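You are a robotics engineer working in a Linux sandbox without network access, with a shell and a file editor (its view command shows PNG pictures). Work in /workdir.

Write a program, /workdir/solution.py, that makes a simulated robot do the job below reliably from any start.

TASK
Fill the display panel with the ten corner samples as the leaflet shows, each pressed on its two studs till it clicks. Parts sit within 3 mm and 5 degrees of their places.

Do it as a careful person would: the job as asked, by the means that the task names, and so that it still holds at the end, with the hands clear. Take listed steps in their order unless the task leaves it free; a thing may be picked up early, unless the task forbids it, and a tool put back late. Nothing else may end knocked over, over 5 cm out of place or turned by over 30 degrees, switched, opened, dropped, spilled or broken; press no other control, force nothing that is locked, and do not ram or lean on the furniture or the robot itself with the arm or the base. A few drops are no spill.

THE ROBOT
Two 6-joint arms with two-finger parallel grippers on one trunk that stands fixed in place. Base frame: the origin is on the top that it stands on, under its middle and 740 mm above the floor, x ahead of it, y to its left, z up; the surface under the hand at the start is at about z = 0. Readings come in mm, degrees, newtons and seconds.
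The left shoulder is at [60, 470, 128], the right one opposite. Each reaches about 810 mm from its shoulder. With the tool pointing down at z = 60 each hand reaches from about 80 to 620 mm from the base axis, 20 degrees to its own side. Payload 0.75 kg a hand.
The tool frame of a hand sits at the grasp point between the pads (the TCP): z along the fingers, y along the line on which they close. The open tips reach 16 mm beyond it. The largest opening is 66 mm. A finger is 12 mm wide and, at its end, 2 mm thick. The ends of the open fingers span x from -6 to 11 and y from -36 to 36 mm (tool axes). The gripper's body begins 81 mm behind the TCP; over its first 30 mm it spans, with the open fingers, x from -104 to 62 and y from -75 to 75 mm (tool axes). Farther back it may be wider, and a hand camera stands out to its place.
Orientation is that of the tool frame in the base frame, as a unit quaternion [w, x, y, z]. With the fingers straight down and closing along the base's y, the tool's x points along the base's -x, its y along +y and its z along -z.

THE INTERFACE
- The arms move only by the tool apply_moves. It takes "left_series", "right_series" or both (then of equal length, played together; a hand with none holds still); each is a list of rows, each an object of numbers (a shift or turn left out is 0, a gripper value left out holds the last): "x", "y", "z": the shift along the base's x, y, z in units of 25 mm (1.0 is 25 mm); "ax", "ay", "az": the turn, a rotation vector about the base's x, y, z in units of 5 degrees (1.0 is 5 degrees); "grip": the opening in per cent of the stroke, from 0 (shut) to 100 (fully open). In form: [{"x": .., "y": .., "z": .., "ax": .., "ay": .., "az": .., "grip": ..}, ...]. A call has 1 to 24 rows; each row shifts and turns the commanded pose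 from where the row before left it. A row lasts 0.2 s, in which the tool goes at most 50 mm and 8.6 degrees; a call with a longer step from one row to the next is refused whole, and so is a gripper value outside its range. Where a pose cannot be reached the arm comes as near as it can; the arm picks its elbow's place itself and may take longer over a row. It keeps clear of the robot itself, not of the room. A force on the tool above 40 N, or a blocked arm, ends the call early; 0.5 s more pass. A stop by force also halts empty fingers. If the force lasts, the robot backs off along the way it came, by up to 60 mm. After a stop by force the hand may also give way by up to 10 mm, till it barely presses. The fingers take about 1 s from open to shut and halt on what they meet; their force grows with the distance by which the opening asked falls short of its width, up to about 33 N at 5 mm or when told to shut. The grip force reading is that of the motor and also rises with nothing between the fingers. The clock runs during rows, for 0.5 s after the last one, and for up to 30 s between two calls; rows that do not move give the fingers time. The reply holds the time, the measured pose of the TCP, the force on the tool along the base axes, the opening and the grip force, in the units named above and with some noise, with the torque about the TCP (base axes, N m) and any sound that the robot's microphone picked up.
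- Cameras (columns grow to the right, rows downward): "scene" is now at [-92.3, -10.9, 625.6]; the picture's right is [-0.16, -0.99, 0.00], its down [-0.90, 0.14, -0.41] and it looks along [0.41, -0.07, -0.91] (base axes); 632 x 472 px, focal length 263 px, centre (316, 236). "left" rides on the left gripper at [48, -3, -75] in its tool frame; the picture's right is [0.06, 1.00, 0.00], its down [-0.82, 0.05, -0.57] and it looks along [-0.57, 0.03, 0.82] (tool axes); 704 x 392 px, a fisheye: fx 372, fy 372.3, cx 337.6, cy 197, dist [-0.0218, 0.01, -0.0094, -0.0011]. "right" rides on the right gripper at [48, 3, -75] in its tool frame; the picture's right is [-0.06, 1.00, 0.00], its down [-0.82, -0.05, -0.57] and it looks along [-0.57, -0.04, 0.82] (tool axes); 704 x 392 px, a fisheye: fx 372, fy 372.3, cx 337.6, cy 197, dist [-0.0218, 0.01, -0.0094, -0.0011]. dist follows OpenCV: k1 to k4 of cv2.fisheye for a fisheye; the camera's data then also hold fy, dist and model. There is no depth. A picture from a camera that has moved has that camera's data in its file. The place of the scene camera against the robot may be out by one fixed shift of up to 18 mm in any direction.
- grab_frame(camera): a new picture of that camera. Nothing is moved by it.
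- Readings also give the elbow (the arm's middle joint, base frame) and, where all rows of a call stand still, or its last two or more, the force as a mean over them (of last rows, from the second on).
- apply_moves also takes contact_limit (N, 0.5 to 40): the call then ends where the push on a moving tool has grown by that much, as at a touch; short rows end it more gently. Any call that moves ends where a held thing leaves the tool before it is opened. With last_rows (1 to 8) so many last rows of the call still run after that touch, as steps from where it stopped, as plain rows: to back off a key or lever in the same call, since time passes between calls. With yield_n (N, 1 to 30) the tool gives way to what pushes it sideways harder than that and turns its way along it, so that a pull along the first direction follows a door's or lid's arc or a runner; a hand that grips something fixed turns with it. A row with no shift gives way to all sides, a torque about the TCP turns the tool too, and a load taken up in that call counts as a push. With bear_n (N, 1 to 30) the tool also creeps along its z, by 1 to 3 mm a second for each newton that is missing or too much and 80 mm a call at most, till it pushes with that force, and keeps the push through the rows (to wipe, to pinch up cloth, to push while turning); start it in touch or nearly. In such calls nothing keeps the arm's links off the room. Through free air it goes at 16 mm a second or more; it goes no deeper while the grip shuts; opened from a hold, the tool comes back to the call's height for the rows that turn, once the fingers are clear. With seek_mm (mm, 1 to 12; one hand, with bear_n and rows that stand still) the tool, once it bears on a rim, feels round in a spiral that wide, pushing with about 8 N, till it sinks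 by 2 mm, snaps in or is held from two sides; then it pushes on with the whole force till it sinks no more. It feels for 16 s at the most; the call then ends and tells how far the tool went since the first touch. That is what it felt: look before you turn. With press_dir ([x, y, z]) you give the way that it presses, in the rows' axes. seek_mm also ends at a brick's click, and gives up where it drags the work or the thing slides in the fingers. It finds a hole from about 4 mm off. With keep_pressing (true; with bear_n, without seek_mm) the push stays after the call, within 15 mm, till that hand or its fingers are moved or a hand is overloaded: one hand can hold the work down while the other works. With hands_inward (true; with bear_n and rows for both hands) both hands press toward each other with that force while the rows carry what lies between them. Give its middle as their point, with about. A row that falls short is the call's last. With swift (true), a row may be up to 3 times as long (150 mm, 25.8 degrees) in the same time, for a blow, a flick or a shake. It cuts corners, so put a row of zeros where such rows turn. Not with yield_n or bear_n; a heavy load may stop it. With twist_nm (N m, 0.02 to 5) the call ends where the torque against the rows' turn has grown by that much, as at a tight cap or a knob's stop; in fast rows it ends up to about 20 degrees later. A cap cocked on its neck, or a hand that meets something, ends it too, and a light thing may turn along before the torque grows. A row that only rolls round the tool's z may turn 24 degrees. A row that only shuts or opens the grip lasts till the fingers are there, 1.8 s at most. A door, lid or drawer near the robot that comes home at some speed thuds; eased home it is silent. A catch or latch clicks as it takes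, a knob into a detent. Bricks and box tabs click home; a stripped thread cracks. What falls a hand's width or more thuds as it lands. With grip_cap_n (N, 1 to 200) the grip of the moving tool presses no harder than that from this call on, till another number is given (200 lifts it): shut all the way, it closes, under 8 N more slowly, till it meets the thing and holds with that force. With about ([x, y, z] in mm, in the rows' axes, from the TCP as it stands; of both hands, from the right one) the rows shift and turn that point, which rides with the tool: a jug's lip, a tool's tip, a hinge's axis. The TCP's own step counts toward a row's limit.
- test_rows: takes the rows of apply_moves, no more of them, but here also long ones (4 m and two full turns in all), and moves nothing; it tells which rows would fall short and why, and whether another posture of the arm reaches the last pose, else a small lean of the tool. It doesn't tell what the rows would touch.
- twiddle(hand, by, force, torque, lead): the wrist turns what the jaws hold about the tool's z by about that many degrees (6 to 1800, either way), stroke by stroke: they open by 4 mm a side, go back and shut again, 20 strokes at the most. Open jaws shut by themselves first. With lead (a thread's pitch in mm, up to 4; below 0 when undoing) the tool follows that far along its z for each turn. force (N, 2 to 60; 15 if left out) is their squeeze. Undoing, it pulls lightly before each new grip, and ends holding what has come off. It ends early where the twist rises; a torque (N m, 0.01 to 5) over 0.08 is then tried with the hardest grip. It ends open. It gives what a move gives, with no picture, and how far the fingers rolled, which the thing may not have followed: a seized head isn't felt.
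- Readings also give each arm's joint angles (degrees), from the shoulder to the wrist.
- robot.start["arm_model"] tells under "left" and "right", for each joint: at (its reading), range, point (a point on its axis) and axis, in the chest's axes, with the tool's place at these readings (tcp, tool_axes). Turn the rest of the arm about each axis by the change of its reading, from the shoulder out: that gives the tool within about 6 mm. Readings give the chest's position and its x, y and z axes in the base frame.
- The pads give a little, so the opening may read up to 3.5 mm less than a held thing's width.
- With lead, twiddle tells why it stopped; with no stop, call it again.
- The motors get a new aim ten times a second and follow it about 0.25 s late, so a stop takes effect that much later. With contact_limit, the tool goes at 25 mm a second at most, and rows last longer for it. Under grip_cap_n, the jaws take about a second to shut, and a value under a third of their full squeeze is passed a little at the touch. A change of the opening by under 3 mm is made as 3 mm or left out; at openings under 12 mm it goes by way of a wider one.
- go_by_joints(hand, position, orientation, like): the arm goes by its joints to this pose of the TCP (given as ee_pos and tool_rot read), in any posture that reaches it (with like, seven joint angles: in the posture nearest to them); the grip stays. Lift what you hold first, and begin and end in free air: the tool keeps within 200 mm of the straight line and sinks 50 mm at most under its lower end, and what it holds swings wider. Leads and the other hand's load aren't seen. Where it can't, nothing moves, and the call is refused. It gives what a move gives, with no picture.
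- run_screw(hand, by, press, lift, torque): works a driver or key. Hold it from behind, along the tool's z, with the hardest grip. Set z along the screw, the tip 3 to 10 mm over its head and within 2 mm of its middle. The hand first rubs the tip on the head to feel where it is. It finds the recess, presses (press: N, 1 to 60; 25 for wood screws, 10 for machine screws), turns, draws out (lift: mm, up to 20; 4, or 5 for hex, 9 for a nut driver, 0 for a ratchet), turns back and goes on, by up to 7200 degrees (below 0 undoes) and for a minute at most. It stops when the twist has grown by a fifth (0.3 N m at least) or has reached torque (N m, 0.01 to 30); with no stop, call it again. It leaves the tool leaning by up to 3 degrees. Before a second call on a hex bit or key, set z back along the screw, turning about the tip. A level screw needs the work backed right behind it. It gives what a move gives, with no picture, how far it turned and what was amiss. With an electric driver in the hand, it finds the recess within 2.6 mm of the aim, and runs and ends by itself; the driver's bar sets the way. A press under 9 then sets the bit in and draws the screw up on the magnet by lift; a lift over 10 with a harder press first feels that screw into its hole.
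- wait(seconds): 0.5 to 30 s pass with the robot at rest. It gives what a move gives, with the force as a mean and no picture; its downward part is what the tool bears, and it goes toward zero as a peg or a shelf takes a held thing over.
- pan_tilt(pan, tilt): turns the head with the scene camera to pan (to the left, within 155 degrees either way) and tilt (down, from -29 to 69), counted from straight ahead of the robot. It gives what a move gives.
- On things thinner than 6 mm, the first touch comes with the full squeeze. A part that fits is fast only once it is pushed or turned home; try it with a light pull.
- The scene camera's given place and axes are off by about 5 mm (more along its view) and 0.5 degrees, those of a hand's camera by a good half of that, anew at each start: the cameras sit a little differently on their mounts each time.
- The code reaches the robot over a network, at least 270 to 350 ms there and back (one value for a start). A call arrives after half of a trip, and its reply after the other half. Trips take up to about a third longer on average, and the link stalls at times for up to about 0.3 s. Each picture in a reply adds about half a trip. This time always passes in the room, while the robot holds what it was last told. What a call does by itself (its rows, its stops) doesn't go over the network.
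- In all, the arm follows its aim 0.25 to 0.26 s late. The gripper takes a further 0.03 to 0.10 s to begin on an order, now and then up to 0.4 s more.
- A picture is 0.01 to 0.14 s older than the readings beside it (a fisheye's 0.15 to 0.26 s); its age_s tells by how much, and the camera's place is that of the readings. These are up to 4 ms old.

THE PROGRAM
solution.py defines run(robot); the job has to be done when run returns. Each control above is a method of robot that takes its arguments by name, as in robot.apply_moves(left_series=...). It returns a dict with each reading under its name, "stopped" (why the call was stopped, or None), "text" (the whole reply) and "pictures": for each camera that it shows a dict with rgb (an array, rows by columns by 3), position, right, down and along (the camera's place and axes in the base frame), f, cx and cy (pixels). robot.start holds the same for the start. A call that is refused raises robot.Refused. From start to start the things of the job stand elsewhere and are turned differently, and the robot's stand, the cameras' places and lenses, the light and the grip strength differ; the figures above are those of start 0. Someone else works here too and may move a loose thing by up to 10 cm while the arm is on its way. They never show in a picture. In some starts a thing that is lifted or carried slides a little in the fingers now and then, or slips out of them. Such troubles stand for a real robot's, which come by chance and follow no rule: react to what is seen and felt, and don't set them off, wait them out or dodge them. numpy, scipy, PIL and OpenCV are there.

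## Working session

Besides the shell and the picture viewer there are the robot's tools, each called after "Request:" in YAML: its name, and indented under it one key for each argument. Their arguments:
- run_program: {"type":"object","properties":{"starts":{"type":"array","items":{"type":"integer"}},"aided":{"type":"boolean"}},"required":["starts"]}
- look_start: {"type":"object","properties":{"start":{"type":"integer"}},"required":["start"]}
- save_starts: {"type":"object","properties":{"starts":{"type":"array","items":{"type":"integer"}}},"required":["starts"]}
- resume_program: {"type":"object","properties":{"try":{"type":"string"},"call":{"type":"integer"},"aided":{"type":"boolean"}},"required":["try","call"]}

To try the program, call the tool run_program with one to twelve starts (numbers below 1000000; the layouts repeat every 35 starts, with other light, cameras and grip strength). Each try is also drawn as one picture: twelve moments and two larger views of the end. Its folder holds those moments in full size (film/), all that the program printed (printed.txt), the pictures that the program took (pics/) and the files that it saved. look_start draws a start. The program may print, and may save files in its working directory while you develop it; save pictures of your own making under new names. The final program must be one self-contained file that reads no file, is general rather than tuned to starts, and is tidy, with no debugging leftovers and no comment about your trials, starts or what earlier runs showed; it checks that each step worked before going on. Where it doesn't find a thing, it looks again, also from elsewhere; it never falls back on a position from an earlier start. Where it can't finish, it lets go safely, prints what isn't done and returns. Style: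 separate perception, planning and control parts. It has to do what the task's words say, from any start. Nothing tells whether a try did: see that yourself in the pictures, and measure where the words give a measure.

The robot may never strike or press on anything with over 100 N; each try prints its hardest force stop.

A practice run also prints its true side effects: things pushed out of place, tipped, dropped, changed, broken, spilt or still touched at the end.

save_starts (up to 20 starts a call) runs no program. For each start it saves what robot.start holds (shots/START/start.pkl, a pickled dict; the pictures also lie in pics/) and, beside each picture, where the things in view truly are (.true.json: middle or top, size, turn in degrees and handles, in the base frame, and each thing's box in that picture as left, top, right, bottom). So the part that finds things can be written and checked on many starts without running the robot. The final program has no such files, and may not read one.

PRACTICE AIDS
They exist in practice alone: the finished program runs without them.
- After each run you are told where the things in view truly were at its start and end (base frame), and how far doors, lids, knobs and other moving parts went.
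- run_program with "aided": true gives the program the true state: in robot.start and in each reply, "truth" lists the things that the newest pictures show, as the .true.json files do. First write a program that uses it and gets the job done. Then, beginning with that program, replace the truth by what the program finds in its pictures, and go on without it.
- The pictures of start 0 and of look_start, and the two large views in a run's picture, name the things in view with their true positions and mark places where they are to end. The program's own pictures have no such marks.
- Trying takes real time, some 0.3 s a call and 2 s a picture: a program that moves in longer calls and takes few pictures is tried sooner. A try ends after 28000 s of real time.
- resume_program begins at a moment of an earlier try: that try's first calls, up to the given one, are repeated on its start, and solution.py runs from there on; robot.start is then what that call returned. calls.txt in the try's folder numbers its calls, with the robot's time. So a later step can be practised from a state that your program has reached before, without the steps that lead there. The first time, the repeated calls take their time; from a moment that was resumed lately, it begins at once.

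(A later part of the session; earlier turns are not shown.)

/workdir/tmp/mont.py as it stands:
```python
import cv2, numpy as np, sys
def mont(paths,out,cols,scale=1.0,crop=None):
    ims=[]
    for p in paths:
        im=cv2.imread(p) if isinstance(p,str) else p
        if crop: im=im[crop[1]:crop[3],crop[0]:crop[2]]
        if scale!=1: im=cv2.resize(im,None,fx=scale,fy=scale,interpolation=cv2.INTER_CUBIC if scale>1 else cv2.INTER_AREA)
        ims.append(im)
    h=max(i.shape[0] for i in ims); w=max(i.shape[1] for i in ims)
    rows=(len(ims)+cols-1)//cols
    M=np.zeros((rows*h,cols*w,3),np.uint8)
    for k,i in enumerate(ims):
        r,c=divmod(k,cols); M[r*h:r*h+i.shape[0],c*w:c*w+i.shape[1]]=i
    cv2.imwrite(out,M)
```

View /workdir/tmp/m1.png

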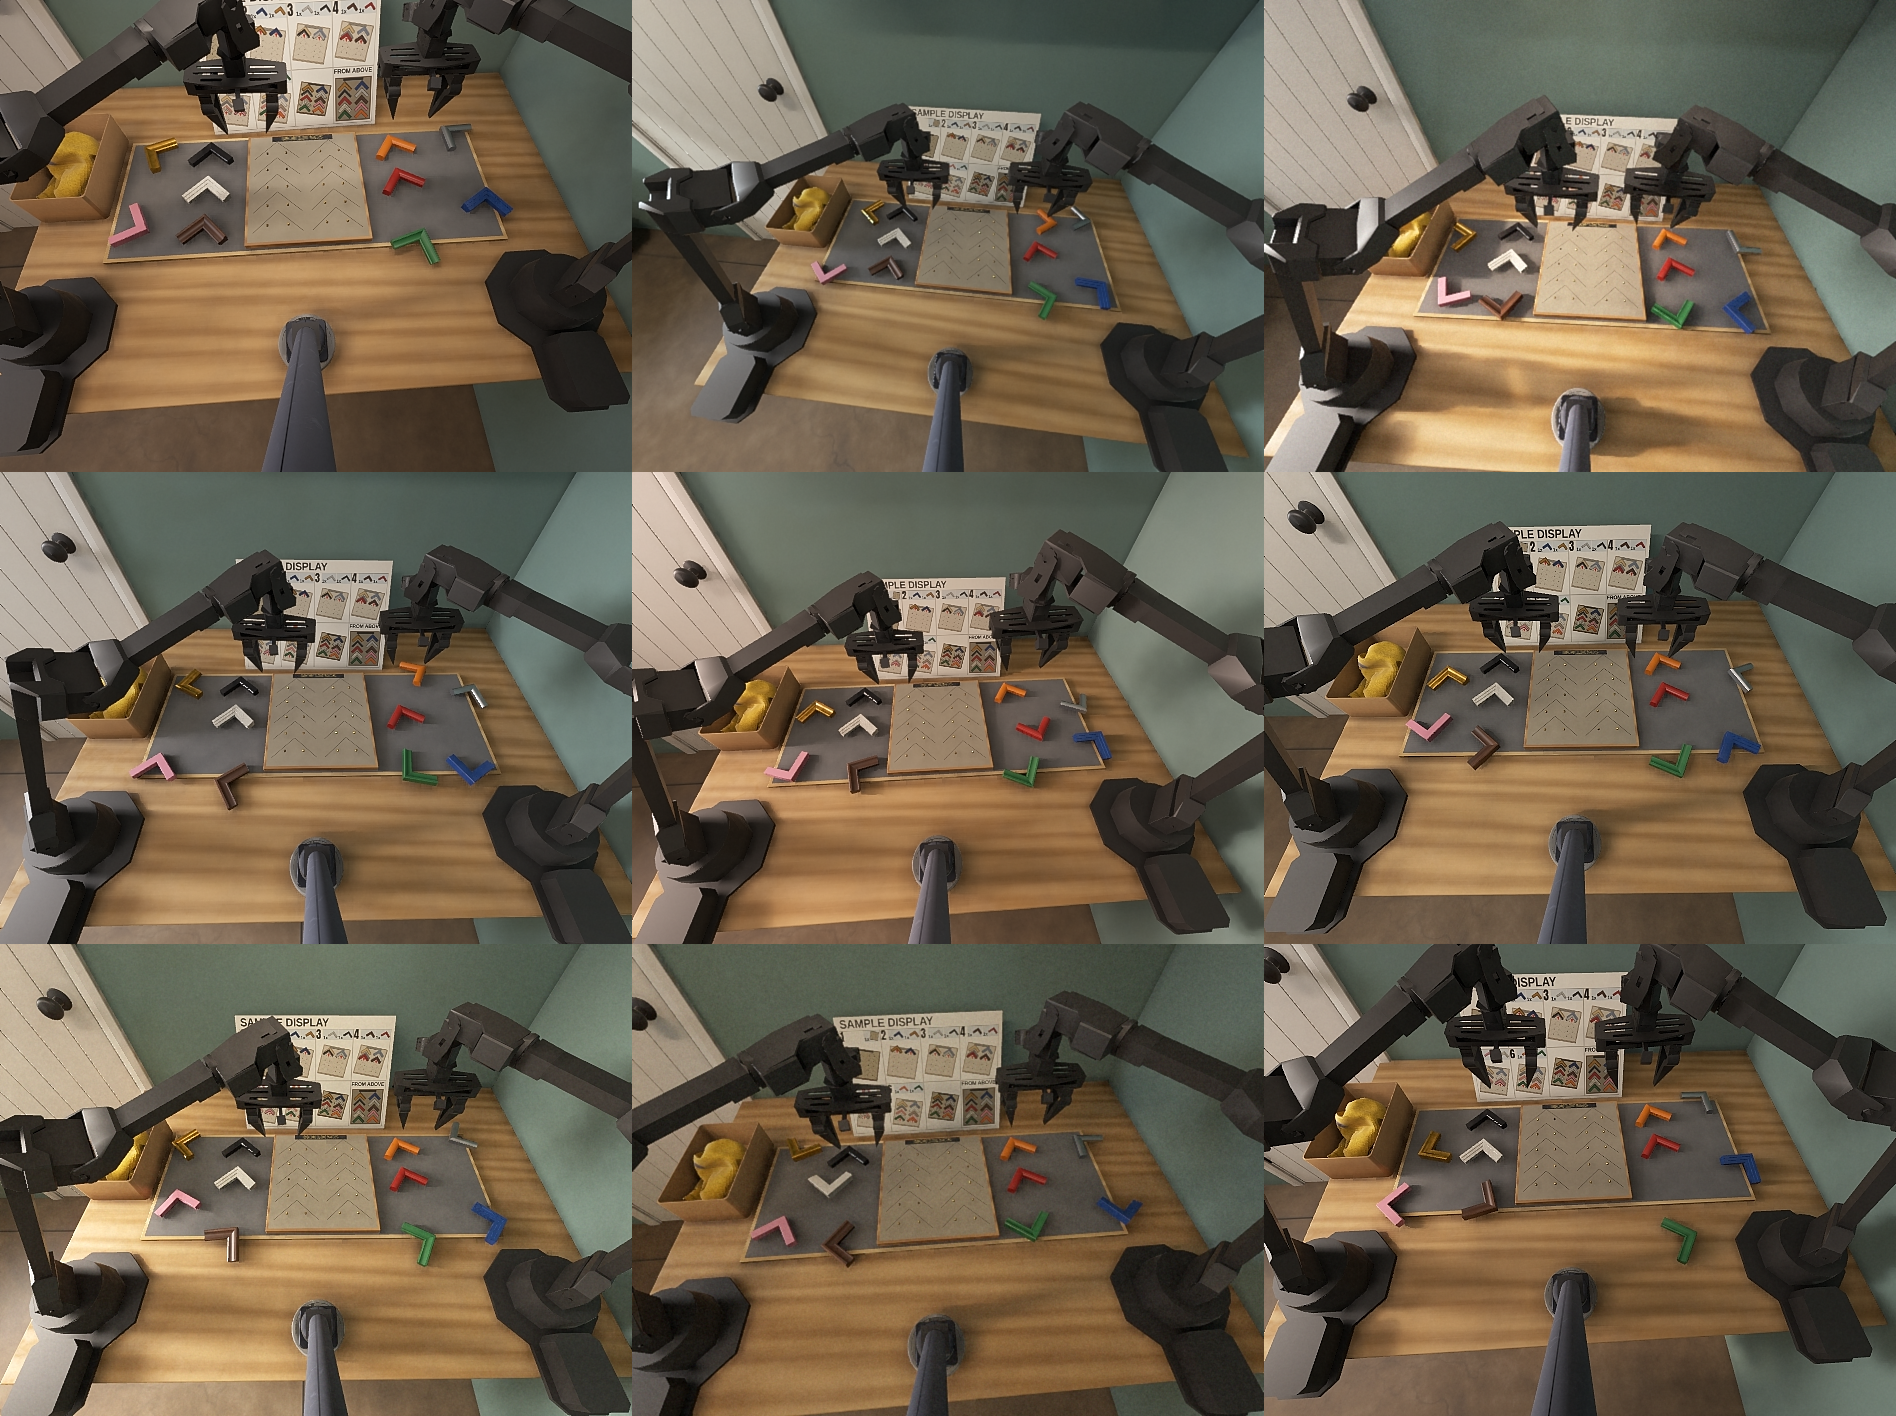

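View /workdir/tmp/m0.png

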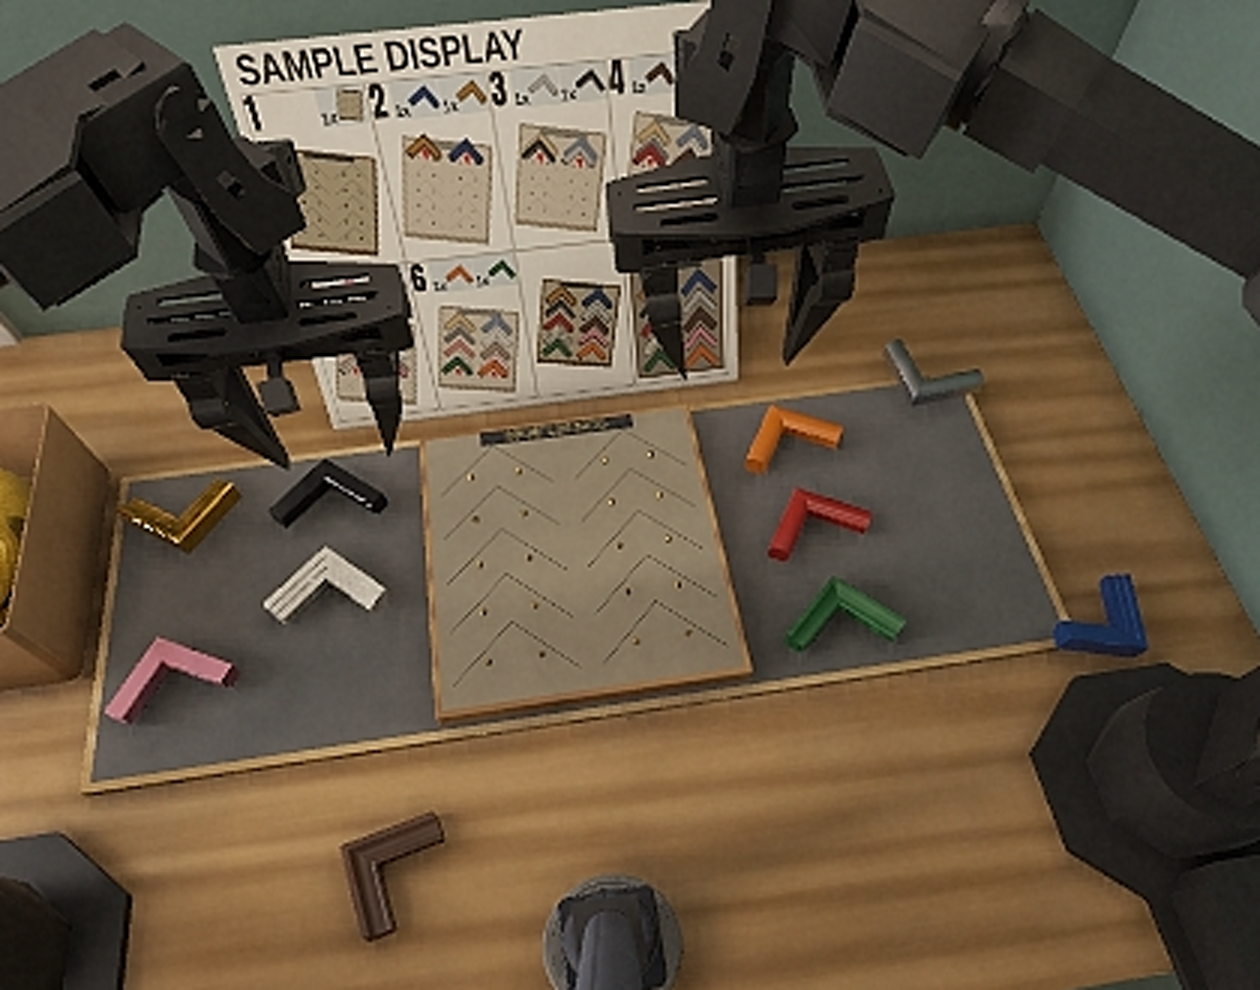

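```bash
cd /workdir; python3 - <<'E'
import json, collections
D=collections.defaultdict(list)
for s in range(0,40):
    T=json.load(open(f'shots/{s}/pics/000_scene.true.json'))['things']
    for t in T:
        if 'corner' in t['name']: D[t['name']].append((s,t))
for n,L in D.items():
    print(n,len(L), L[0][1]['size'])
    print('   ','; '.join(f"{s}:{int(t['centre'][0])},{int(t['centre'][1])},{int(t['centre'][2])} y{int(t['yaw'])}"+(f" t{t['tilt']}" if t['tilt'] else '') for s,t in L))
E
cd tmp; python3 -c "
from mont import *
import json
ims=[]
for s in range(40):
    T=json.load(open(f'../shots/{s}/pics/000_scene.true.json'))['things']
    b=[t for t in T if t['name']=='leaflet'][0]['box']
    im=cv2.imread(f'../shots/{s}/pics/000_scene.png')[b[1]:b[3],b[0]:b[2]]
    ims.append(cv2.resize(im,(360,270),interpolation=cv2.INTER_CUBIC))
mont(ims[:20],'m1.png',5)
mont([f'../shots/{i}/pics/000_right.png' for i in range(0,12)],'m2.png',3,0.9)
"
```

```text
gold corner sample 40 [107.0, 70.0, 20.0]
    0:452,347,19 y98; 1:476,343,19 y-24; 2:456,320,19 y2; 3:438,362,19 y-166; 4:469,355,19 y15; 5:417,345,19 y-78; 6:417,345,19 y-78; 7:476,374,19 y-1; 8:495,343,19 y69; 9:368,337,19 y31; 10:354,353,19 y10; 11:465,344,19 y-58; 12:517,344,19 y42; 13:519,340,19 y-98; 14:423,365,19 y2; 15:486,312,19 y-176; 16:382,355,19 y-177; 17:507,332,19 y169; 18:446,338,19 y-147; 19:429,330,19 y-158; 20:461,355,19 y22; 21:417,345,19 y-78; 22:401,358,19 y-96; 23:510,337,19 y16; 24:386,343,19 y-66; 25:459,342,19 y174; 26:417,345,19 y-78; 27:446,355,19 y34; 28:362,347,19 y107; 29:417,345,19 y-78; 30:492,329,19 y-21; 31:457,341,19 y152; 32:484,343,19 y-118; 33:483,373,19 y8; 34:382,332,19 y-13; 35:452,347,19 y98; 36:476,343,19 y-24; 37:456,319,19 y2; 38:438,362,19 y-166; 39:469,356,19 y15
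black corner sample 40 [107.0, 66.0, 18.0]
    0:464,210,18 y-89; 1:464,210,18 y-89; 2:464,210,18 y-89; 3:464,210,18 y-89; 4:464,210,18 y-89; 5:464,210,18 y-89; 6:464,210,18 y-89; 7:464,210,18 y-89; 8:464,210,18 y-89; 9:464,210,18 y-89; 10:464,210,18 y-89; 11:464,210,18 y-89; 12:464,210,18 y-89; 13:464,210,18 y-89; 14:464,210,18 y-89; 15:464,160,18 y-89; 16:464,210,18 y-89; 17:464,210,18 y-89; 18:464,210,18 y-89; 19:464,210,18 y-89; 20:464,210,18 y-89; 21:464,210,18 y-89; 22:464,210,18 y-89; 23:464,210,18 y-89; 24:468,187,18 y3; 25:464,210,18 y-89; 26:464,210,18 y-89; 27:464,210,18 y-89; 28:464,210,18 y-89; 29:464,210,18 y-89; 30:464,210,18 y-89; 31:466,174,18 y0; 32:457,197,18 y93; 33:464,210,18 y-89; 34:464,210,18 y-89; 35:464,210,18 y-89; 36:464,210,18 y-89; 37:464,210,18 y-89; 38:464,210,18 y-89; 39:464,210,18 y-89
red corner sample 40 [107.0, 68.0, 18.0]
    0:358,-240,18 y-77; 1:358,-240,18 y-77; 2:358,-240,18 y-77; 3:358,-240,18 y-77; 4:358,-240,18 y-77; 5:314,-291,18 y101; 6:358,-240,18 y-77; 7:358,-240,18 y-77; 8:358,-240,18 y-77; 9:358,-240,18 y-77; 10:358,-240,18 y-77; 11:358,-240,18 y-77; 12:358,-240,18 y-77; 13:358,-240,18 y-77; 14:358,-240,18 y-77; 15:358,-290,18 y-77; 16:358,-240,18 y-77; 17:358,-240,18 y-77; 18:358,-240,18 y-77; 19:358,-240,18 y-77; 20:358,-240,18 y-77; 21:358,-240,18 y-77; 22:358,-240,18 y-77; 23:358,-240,18 y-77; 24:358,-240,18 y-77; 25:358,-240,18 y-77; 26:385,-435,18 y103; 27:324,-259,18 y170; 28:330,-244,18 y-166; 29:358,-240,18 y-77; 30:319,-290,18 y71; 31:358,-240,18 y-77; 32:358,-240,18 y-77; 33:358,-240,18 y-77; 34:317,-253,18 y3; 35:358,-240,18 y-77; 36:358,-240,18 y-77; 37:358,-240,18 y-77; 38:358,-240,18 y-77; 39:358,-240,18 y-77
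white corner sample 40 [107.0, 69.0, 18.0]
    0:358,210,18 y-91; 1:358,210,18 y-91; 2:358,210,18 y-91; 3:358,210,18 y-91; 4:358,210,18 y-91; 5:358,210,18 y-91; 6:358,210,18 y-91; 7:358,210,18 y-91; 8:373,246,18 y92; 9:358,210,18 y-91; 10:358,210,18 y-91; 11:358,210,18 y-91; 12:358,210,18 y-91; 13:358,210,18 y-91; 14:358,210,18 y-91; 15:358,160,18 y-91; 16:358,210,18 y-91; 17:349,268,18 y89; 18:358,210,18 y-91; 19:358,210,18 y-91; 20:358,210,18 y-91; 21:358,210,18 y-91; 22:358,210,18 y-91; 23:358,210,18 y-91; 24:358,210,18 y-91; 25:358,210,18 y-91; 26:513,350,18 y-88; 27:358,210,18 y-91; 28:358,210,18 y-91; 29:358,210,18 y-91; 30:358,210,18 y-91; 31:358,210,18 y-91; 32:358,210,18 y-91; 33:358,210,18 y-91; 34:358,210,18 y-91; 35:358,210,18 y-91; 36:358,210,18 y-91; 37:358,210,18 y-91; 38:358,210,18 y-91; 39:358,210,18 y-91
green corner sample 40 [107.0, 68.0, 18.0]
    0:253,-240,18 y-92; 1:191,-245,18 y-117 t11; 2:202,-239,18 y-166; 3:224,-223,18 y100; 4:197,-232,18 y34; 5:183,-228,16 y111 t14; 6:165,-227,13 y109 t10; 7:180,-244,17 y-161 t8; 8:221,-222,18 y98; 9:109,-249,9 y-166; 10:213,-237,18 y122; 11:93,-178,9 y4; 12:253,-240,18 y-92; 13:253,-240,18 y-92; 14:254,-240,18 y-92; 15:253,-290,18 y-92; 16:162,-243,13 y118 t9; 17:245,-216,18 y89; 18:254,-240,18 y-92; 19:207,-237,18 y-19; 20:254,-240,18 y-92; 21:254,-240,18 y-92; 22:254,-240,18 y-92; 23:207,-223,18 y89; 24:115,-228,9 y-176; 25:253,-240,18 y-92; 26:204,-235,18 y-117; 27:178,-248,15 y73 t12; 28:200,-236,18 y86; 29:200,-236,18 y-56; 30:61,-189,9 y165; 31:143,-216,9 y79; 32:131,-172,9 y7; 33:165,-243,14 y-95 t9; 34:162,-236,13 y114 t9; 35:254,-240,18 y-92; 36:191,-245,18 y-117 t11; 37:202,-239,18 y-166; 38:224,-223,18 y100; 39:197,-232,18 y34
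blue corner sample 40 [107.0, 69.0, 19.0]
    0:202,-476,14 y124 t10; 1:285,-420,19 y-102; 2:245,-387,19 y-140; 3:243,-379,19 y-11; 4:196,-368,19 y77; 5:268,-442,18 y-132 t9; 6:207,-372,19 y-74; 7:226,-423,19 y-175; 8:247,-449,18 y83 t9; 9:286,-442,18 y-132 t9; 10:295,-430,19 y-59; 11:239,-355,19 y178; 12:215,-434,19 y-55; 13:251,-383,19 y104; 14:308,-430,19 y95; 15:274,-501,17 y-165 t14; 16:222,-410,19 y-31; 17:252,-438,19 y-165; 18:235,-447,18 y-78 t9; 19:219,-438,19 y-68; 20:226,-379,19 y-7; 21:228,-373,19 y54; 22:296,-453,17 y-25 t10; 23:284,-433,19 y-41; 24:264,-457,16 y-178 t12; 25:253,-425,19 y-169; 26:228,-442,19 y-155; 27:238,-396,19 y-39; 28:302,-446,18 y-100 t9; 29:208,-432,19 y170; 30:299,-432,19 y-109; 31:205,-377,19 y-51; 32:280,-411,19 y29; 33:205,-384,19 y134; 34:221,-406,19 y-103; 35:203,-476,14 y124 t10; 36:285,-420,19 y-102; 37:245,-387,19 y-140; 38:243,-379,19 y-11; 39:196,-368,19 y77
silver corner sample 40 [107.0, 67.0, 17.0]
    0:509,-399,18 y51; 1:495,-398,18 y-43; 2:501,-400,18 y168; 3:445,-451,17 y50 t9; 4:435,-449,17 y-119 t9; 5:397,-443,17 y111 t9; 6:418,-452,16 y-20 t10; 7:501,-421,18 y21; 8:465,-431,18 y-49; 9:514,-391,18 y-135; 10:427,-373,18 y99; 11:476,-398,18 y-6; 12:507,-394,18 y75; 13:426,-410,18 y98; 14:482,-406,18 y3; 15:464,-500,17 y50 t9; 16:485,-406,18 y-63; 17:482,-446,17 y-105 t9; 18:458,-408,18 y-130; 19:445,-410,18 y-27; 20:399,-431,18 y117; 21:419,-374,18 y-74; 22:499,-383,18 y-17; 23:480,-366,18 y-24; 24:464,-394,18 y130; 25:442,-386,18 y74; 26:506,-383,18 y175; 27:465,-444,18 y-161; 28:441,-456,16 y74 t8; 29:438,-429,18 y131; 30:447,-358,18 y-174; 31:396,-430,18 y-129; 32:464,-403,18 y-76; 33:470,-440,18 y-177; 34:414,-407,18 y97; 35:509,-399,18 y51; 36:495,-398,18 y-43; 37:501,-400,18 y168; 38:445,-451,17 y50 t9; 39:435,-449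,17 y-119 t9
brown corner sample 40 [107.0, 70.0, 20.0]
    0:92,172,10 y-32; 1:252,210,19 y-94; 2:252,210,19 y-94; 3:224,202,19 y103; 4:172,195,17 y-14 t7; 5:217,192,19 y-30; 6:210,213,19 y-176; 7:187,207,18 y-129 t10; 8:212,204,19 y6; 9:212,191,19 y151; 10:252,210,19 y-94; 11:81,149,10 y-86; 12:252,210,19 y-94; 13:155,219,14 y120 t8; 14:252,210,19 y-94; 15:203,145,19 y21; 16:234,199,19 y-47; 17:225,207,19 y48; 18:252,210,19 y-94; 19:80,137,10 y-146; 20:221,192,19 y-81; 21:185,207,18 y5 t9; 22:252,210,19 y-94; 23:66,137,10 y74; 24:191,215,19 y-168 t10; 25:227,196,19 y107; 26:210,209,19 y-79; 27:174,205,17 y162 t8; 28:188,189,19 y165 t10; 29:252,210,19 y-94; 30:172,174,17 y-174 t7; 31:205,210,19 y140; 32:225,188,19 y163; 33:189,202,19 y-142 t10; 34:220,204,19 y-3; 35:92,172,10 y-32; 36:252,210,19 y-94; 37:252,210,19 y-94; 38:224,202,19 y103; 39:172,195,17 y-14 t7
pink corner sample 40 [107.0, 66.0, 17.0]
    0:289,346,18 y-75; 1:269,360,18 y160; 2:212,381,18 y90; 3:246,341,18 y65; 4:217,372,18 y-95; 5:229,368,18 y118; 6:259,357,18 y102; 7:289,346,18 y-75; 8:259,344,18 y-105; 9:217,399,18 y3; 10:229,352,18 y82; 11:210,376,18 y168; 12:213,377,18 y-98; 13:289,346,18 y-75; 14:205,403,18 y-21; 15:252,310,18 y-178; 16:189,355,17 y16 t9; 17:212,349,18 y-109; 18:239,349,18 y-59; 19:247,324,18 y-91; 20:216,315,18 y171; 21:236,380,18 y69; 22:289,346,18 y-75; 23:249,346,18 y-92; 24:218,341,18 y-179; 25:233,371,18 y-4; 26:228,367,18 y49; 27:237,342,18 y114; 28:239,316,18 y166; 29:270,347,18 y-179; 30:208,384,18 y107; 31:226,363,18 y57; 32:289,346,18 y-75; 33:261,348,18 y-44; 34:217,351,18 y31; 35:289,346,18 y-75; 36:269,360,18 y160; 37:212,381,18 y90; 38:246,341,18 y65; 39:217,372,18 y-95
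orange corner sample 40 [107.0, 69.0, 18.0]
    0:463,-240,18 y-76; 1:463,-240,18 y-76; 2:476,-282,18 y173; 3:463,-240,18 y-76; 4:521,-312,17 y-163 t9; 5:463,-240,18 y-76; 6:463,-240,18 y-76; 7:463,-240,18 y-76; 8:463,-240,18 y-76; 9:463,-240,18 y-76; 10:463,-240,18 y-76; 11:368,-396,18 y93; 12:463,-240,18 y-76; 13:463,-240,18 y-76; 14:463,-240,18 y-76; 15:463,-290,18 y-76; 16:472,-265,18 y80; 17:463,-240,18 y-76; 18:463,-240,18 y-76; 19:506,-289,18 y-174; 20:463,-240,18 y-76; 21:538,-314,14 y-59 t13; 22:463,-240,18 y-76; 23:463,-240,18 y-76; 24:463,-240,18 y-76; 25:463,-240,18 y-76; 26:463,-240,18 y-76; 27:463,-240,18 y-76; 28:474,-276,18 y-88; 29:463,-240,18 y-76; 30:463,-240,18 y-76; 31:463,-240,18 y-76; 32:463,-240,18 y-76; 33:343,-452,17 y-55 t9; 34:453,-273,18 y25; 35:463,-240,18 y-76; 36:463,-240,18 y-76; 37:476,-282,18 y173; 38:463,-240,18 y-76; 39:521,-311,17 y-163 t9
```

View /workdir/tmp/m1.png

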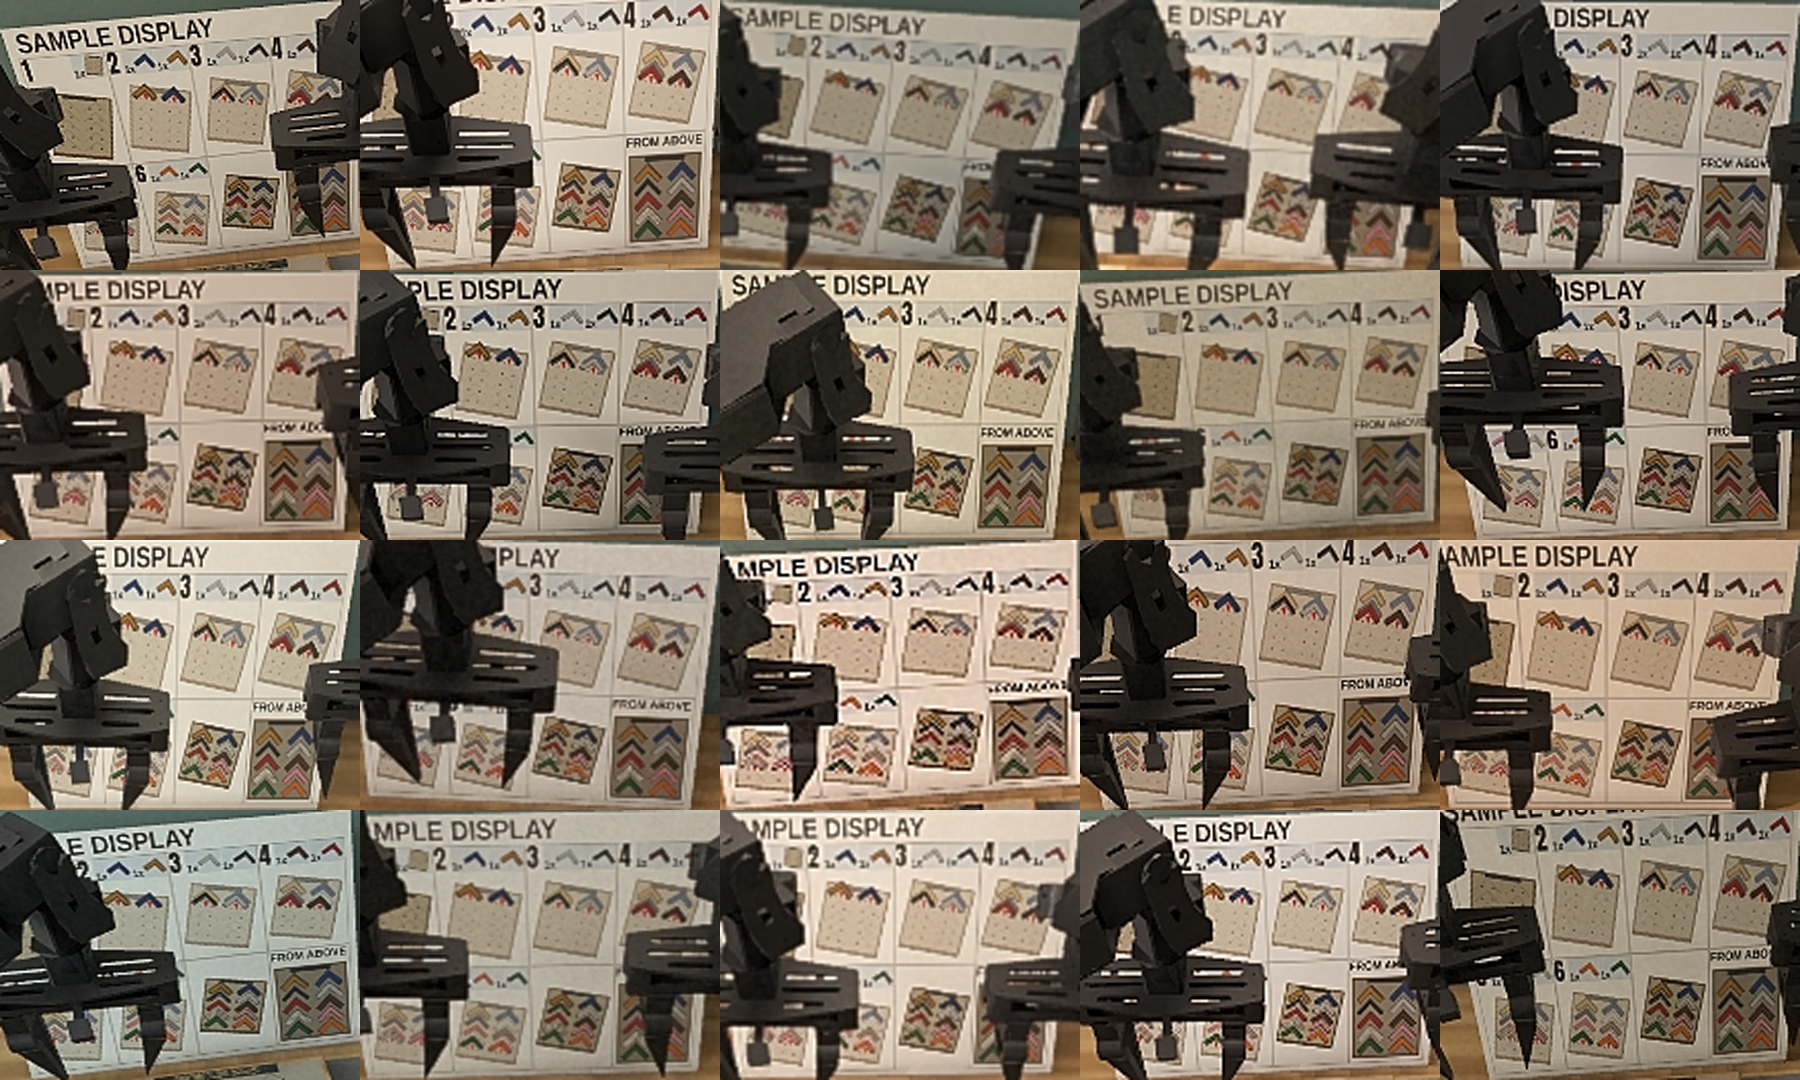

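View /workdir/tmp/m2.png

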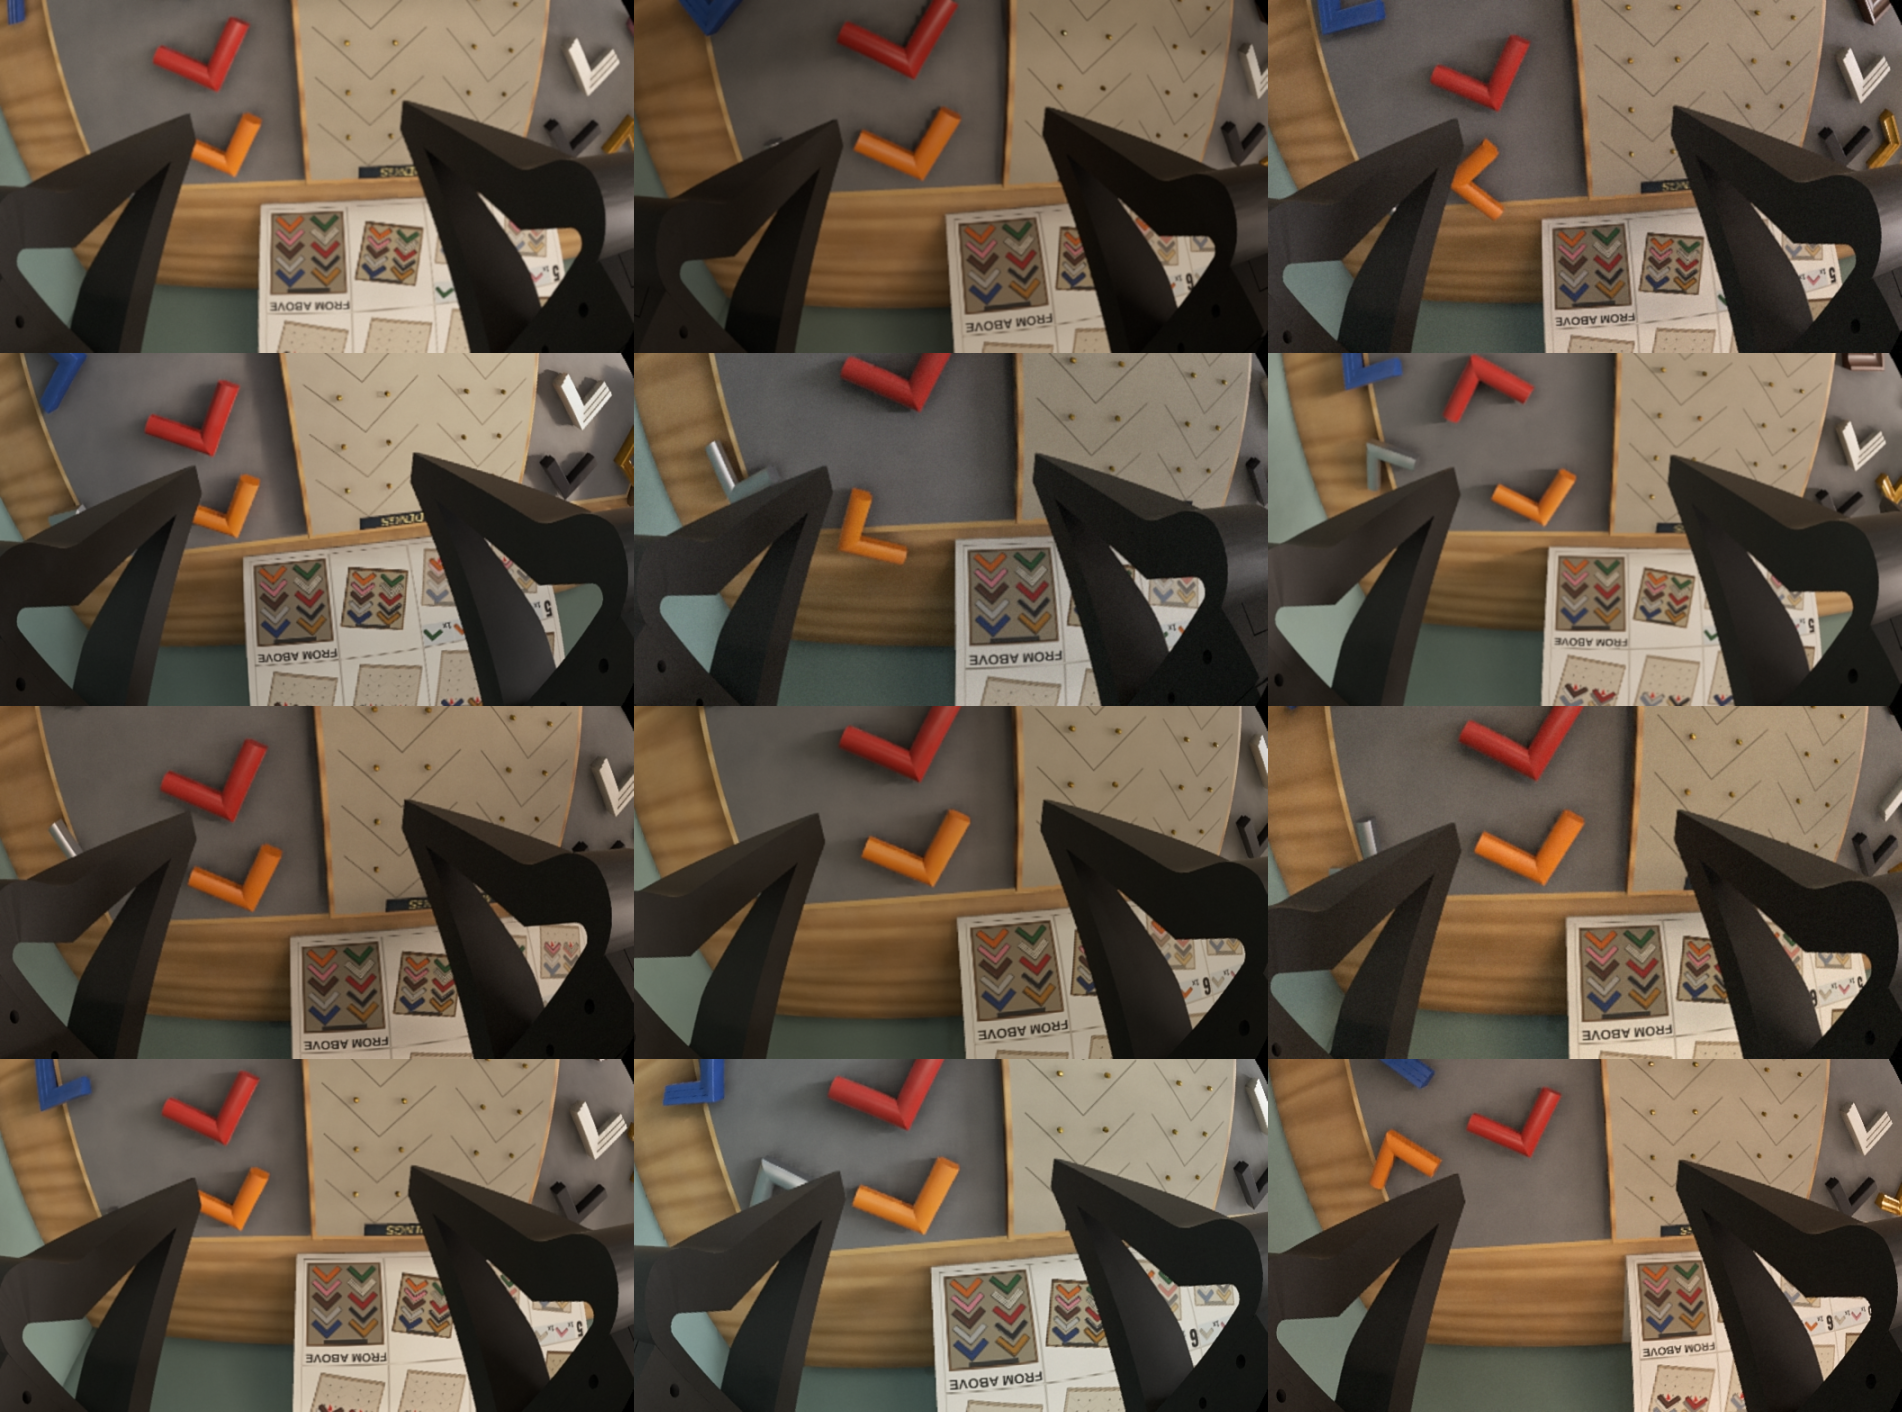

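```bash
cd /workdir; cat > solution.py <<'E'
import numpy as np, time, pickle, os, sys
from scipy.spatial.transform import Rotation as Rot
def quat(q): return Rot.from_quat([q[1],q[2],q[3],q[0]]).as_matrix()
def down(yaw,lean=0):
    return Rot.from_euler('z',yaw,degrees=True).as_matrix()@Rot.from_euler('y',180-lean,degrees=True).as_matrix()
def rows(dp,dR,grip=None,step=40,astep=8):
    rv=np.degrees(Rot.from_matrix(dR).as_rotvec())
    n=int(max(1,np.ceil(np.linalg.norm(dp)/step),np.ceil(np.linalg.norm(rv)/astep)))
    r=dict(zip('xyz',map(float,dp/n/25))); r.update(zip(('ax','ay','az'),map(float,rv/n/5)))
    if grip is not None: r['grip']=grip
    return [dict(r) for _ in range(n)]
def run(robot):
    print(os.getcwd(), sys.version, [a for a in dir(robot) if a[0]!='_'])
    last=[robot.start]; log=[]
    def show(r,tag):
        last[0]=r; log.append((tag,r))
        print(tag,r['t'],r['stopped'],list(r['pictures']),[ (r[h+'_ee_pos'],np.round(np.degrees(Rot.from_matrix(quat(r[h+'_tool_rot'])@down(0).T).as_rotvec()),1),r[h+'_contact_force']) for h in('left','right')])
    def go(h,p,R,grip=None):
        r=last[0]
        t0=time.time()
        show(robot.apply_moves(**{h+'_series':rows(np.array(p,float)-r[h+'_ee_pos'],R@quat(r[h+'_tool_rot']).T,grip)}),f'{h}{p}')
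        print('   real',time.time()-t0)
    print(robot.start.get('truth'))
    go('left',[250,330,250],down(0))
    print(last[0]['text'])
    print([k for k in last[0]])
    go('right',[250,-330,250],down(0))
    show(robot.wait(seconds=1),'wait')
    show(robot.pan_tilt(pan=0,tilt=50),'pt')
    t0=time.time();r=robot.grab_frame(camera='scene');print(time.time()-t0,list(r),r['text'])
    for k in range(3):
        show(robot.apply_moves(right_series=[{}]),'zero')
    for k in range(4):
        show(robot.apply_moves(right_series=[{'y':0.04}]),'y+1')
    for k in range(4):
        show(robot.apply_moves(right_series=[{'y':-0.04}]),'y-1')
    go('right',[300,-60,150],down(0))
    go('right',[300,-60,150],down(0))
    go('right',[300,-60,60],down(0))
    go('right',[300,-60,60],down(45),35)
    go('right',[400,-60,130],down(0,20),100)
    go('right',[480,-100,130],down(0,30),100)
    print(robot.test_rows(right_series=[{'y':8,'z':-3}]))
    pickle.dump(log,open('log.pkl','wb'))
E
```

```text
(no output)
```

Request:
run_program:
  starts: [0]
  aided: true

```text
start 0: the program ran to its end; ended at 31 s after 23 calls; force stops 0; side effects: none; picture: runs/004_start0/film.png
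truly, at the start (base frame, mm): gold corner sample middle [452.0, 347.0, 19.0], turned 98.0 degrees; black corner sample middle [464.0, 210.0, 18.0], turned -89.0 degrees; red corner sample middle [358.0, -240.0, 18.0], turned -77.0 degrees; white corner sample middle [358.0, 210.0, 18.0], turned -91.0 degrees; green corner sample middle [253.0, -240.0, 18.0], turned -92.0 degrees; blue corner sample middle [202.0, -476.0, 14.0], turned 124.0 degrees; silver corner sample middle [509.0, -399.0, 18.0], turned 51.0 degrees; brown corner sample middle [92.0, 172.0, 10.0], turned -32.0 degrees; pink corner sample middle [289.0, 346.0, 18.0], turned -75.0 degrees; orange corner sample middle [463.0, -240.0, 18.0], turned -76.0 degrees; display panel middle [357.0, -15.0, 20.0], turned -90.0 degrees; sample job board middle [357.0, -15.0, 5.0], turned -90.0 degrees; leaflet middle [649.0, -1.0, 133.0], turned -90.0 degrees; yellow shirt middle [424.0, 509.0, 36.0], its own corners (two of the hem, then the upper outer ends) [[319.0, 494.0, 6.0], [408.0, 469.0, 6.0], [493.0, 448.0, 12.0], [353.0, 565.0, 5.0]], the middle of its top edge [525.0, 559.0, 12.0], 21% lying open; shirt tray middle [422.0, 505.0, 45.0], turned -90.0 degrees
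truly, at the end (base frame, mm): gold corner sample middle [452.0, 347.0, 19.0], turned 98.0 degrees; black corner sample middle [464.0, 210.0, 18.0], turned -89.0 degrees; red corner sample middle [358.0, -240.0, 18.0], turned -77.0 degrees; white corner sample middle [358.0, 210.0, 18.0], turned -91.0 degrees; green corner sample middle [253.0, -240.0, 18.0], turned -92.0 degrees; blue corner sample middle [202.0, -476.0, 14.0], turned 124.0 degrees; silver corner sample middle [509.0, -399.0, 18.0], turned 51.0 degrees; brown corner sample middle [92.0, 172.0, 10.0], turned -32.0 degrees; pink corner sample middle [289.0, 346.0, 18.0], turned -75.0 degrees; orange corner sample middle [463.0, -240.0, 18.0], turned -76.0 degrees; display panel middle [357.0, -15.0, 20.0], turned -90.0 degrees; leaflet middle [649.0, -1.0, 133.0], turned -90.0 degrees; sample job board middle [357.0, -15.0, 5.0], turned -90.0 degrees; yellow shirt middle [424.0, 509.0, 36.0], its own corners (two of the hem, then the upper outer ends) [[319.0, 494.0, 6.0], [408.0, 469.0, 6.0], [493.0, 448.0, 12.0], [353.0, 565.0, 5.0]], the middle of its top edge [525.0, 559.0, 12.0], 21% lying open; shirt tray middle [422.0, 505.0, 45.0], turned -90.0 degrees
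ort': 'row 1 (row 1: the arm is stretched; short by 77.0 mm and 0.0 degrees; no clear posture reaches the last pose from here)', 'truth': [{'name': 'gold corner sample', 'centre': [452.0, 347.0, 19.0], 'size': [107.0, 70.0, 20.0], 'yaw': 98.0, 'tilt': 0, 'foot_top_z': [9.0, 29.0]}, {'name': 'black corner sample', 'centre': [464.0, 210.0, 18.0], 'size': [107.0, 66.0, 18.0], 'yaw': -89.0, 'tilt': 0, 'foot_top_z': [9.0, 27.0]}, {'name': 'red corner sample', 'centre': [358.0, -240.0, 18.0], 'size': [107.0, 68.0, 18.0], 'yaw': -77.0, 'tilt': 0, 'foot_top_z': [9.0, 27.0]}, {'name': 'white corner sample', 'centre': [358.0, 210.0, 18.0], 'size': [107.0, 69.0, 18.0], 'yaw': -91.0, 'tilt': 0, 'foot_top_z': [9.0, 27.0]}, {'name': 'green corner sample', 'centre': [253.0, -240.0, 18.0], 'size': [107.0, 68.0, 18.0], 'yaw': -92.0, 'tilt': 0, 'foot_top_z': [9.0, 27.0]}, {'name': 'blue corner sample', 'centre': [202.0, -476.0, 14.0], 'size': [107.0, 69.0, 19.0], 'yaw': 124.0, 'tilt': 10, 'foot_top_z': [-7.0, 34.0]}, {'name': 'silver corner sample', 'centre': [509.0, -399.0, 18.0], 'size': [107.0, 67.0, 17.0], 'yaw': 51.0, 'tilt': 0, 'foot_top_z': [9.0, 26.0]}, {'name': 'brown corner sample', 'centre': [92.0, 172.0, 10.0], 'size': [107.0, 70.0, 20.0], 'yaw': -32.0, 'tilt': 0, 'foot_top_z': [0.0, 20.0]}, {'name': 'pink corner sample', 'centre': [289.0, 346.0, 18.0], 'size': [107.0, 66.0, 17.0], 'yaw': -75.0, 'tilt': 0, 'foot_top_z': [9.0, 26.0]}, {'name': 'orange corner sample', 'centre': [463.0, -240.0, 18.0], 'size': [107.0, 69.0, 18.0], 'yaw': -76.0, 'tilt': 0, 'foot_top_z': [9.0, 27.0]}, {'name': 'display panel', 'centre': [357.0, -15.0, 20.0], 'size': [270.0, 305.0, 22.0], 'yaw': -90.0, 'tilt': 0, 'foot_top_z': [9.0, 31.0]}, {'name': 'leaflet', 'centre': [649.0, -1.0, 133.0], 'size':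 [420.0, 193.0, 265.0], 'yaw': -90.0, 'tilt': 0, 'foot_top_z': [0.0, 265.0]}, {'name': 'sample job board', 'centre': [357.0, -15.0, 5.0], 'size': [860.0, 330.0, 9.0], 'yaw': -90.0, 'tilt': 0, 'foot_top_z': [0.0, 9.0]}, {'name': 'yellow shirt', 'centre': [424.0, 509.0, 36.0], 'corners': [[333.0, 453.0, 10.0], [493.0, 448.0, 12.0], [525.0, 559.0, 12.0], [345.0, 575.0, 31.0]], 'top_z': 118.0, 'own_corners': [[319.0, 494.0, 6.0], [408.0, 469.0, 6.0], [493.0, 448.0, 12.0], [353.0, 565.0, 5.0]], 'lies_open': 0.21, 'neck': [525.0, 559.0, 12.0]}, {'name': 'shirt tray', 'centre': [422.0, 505.0, 45.0], 'size': [150.0, 240.0, 90.0], 'yaw': -90.0, 'tilt': 0, 'foot_top_z': [0.0, 90.0]}], 'pictures': {}}
```

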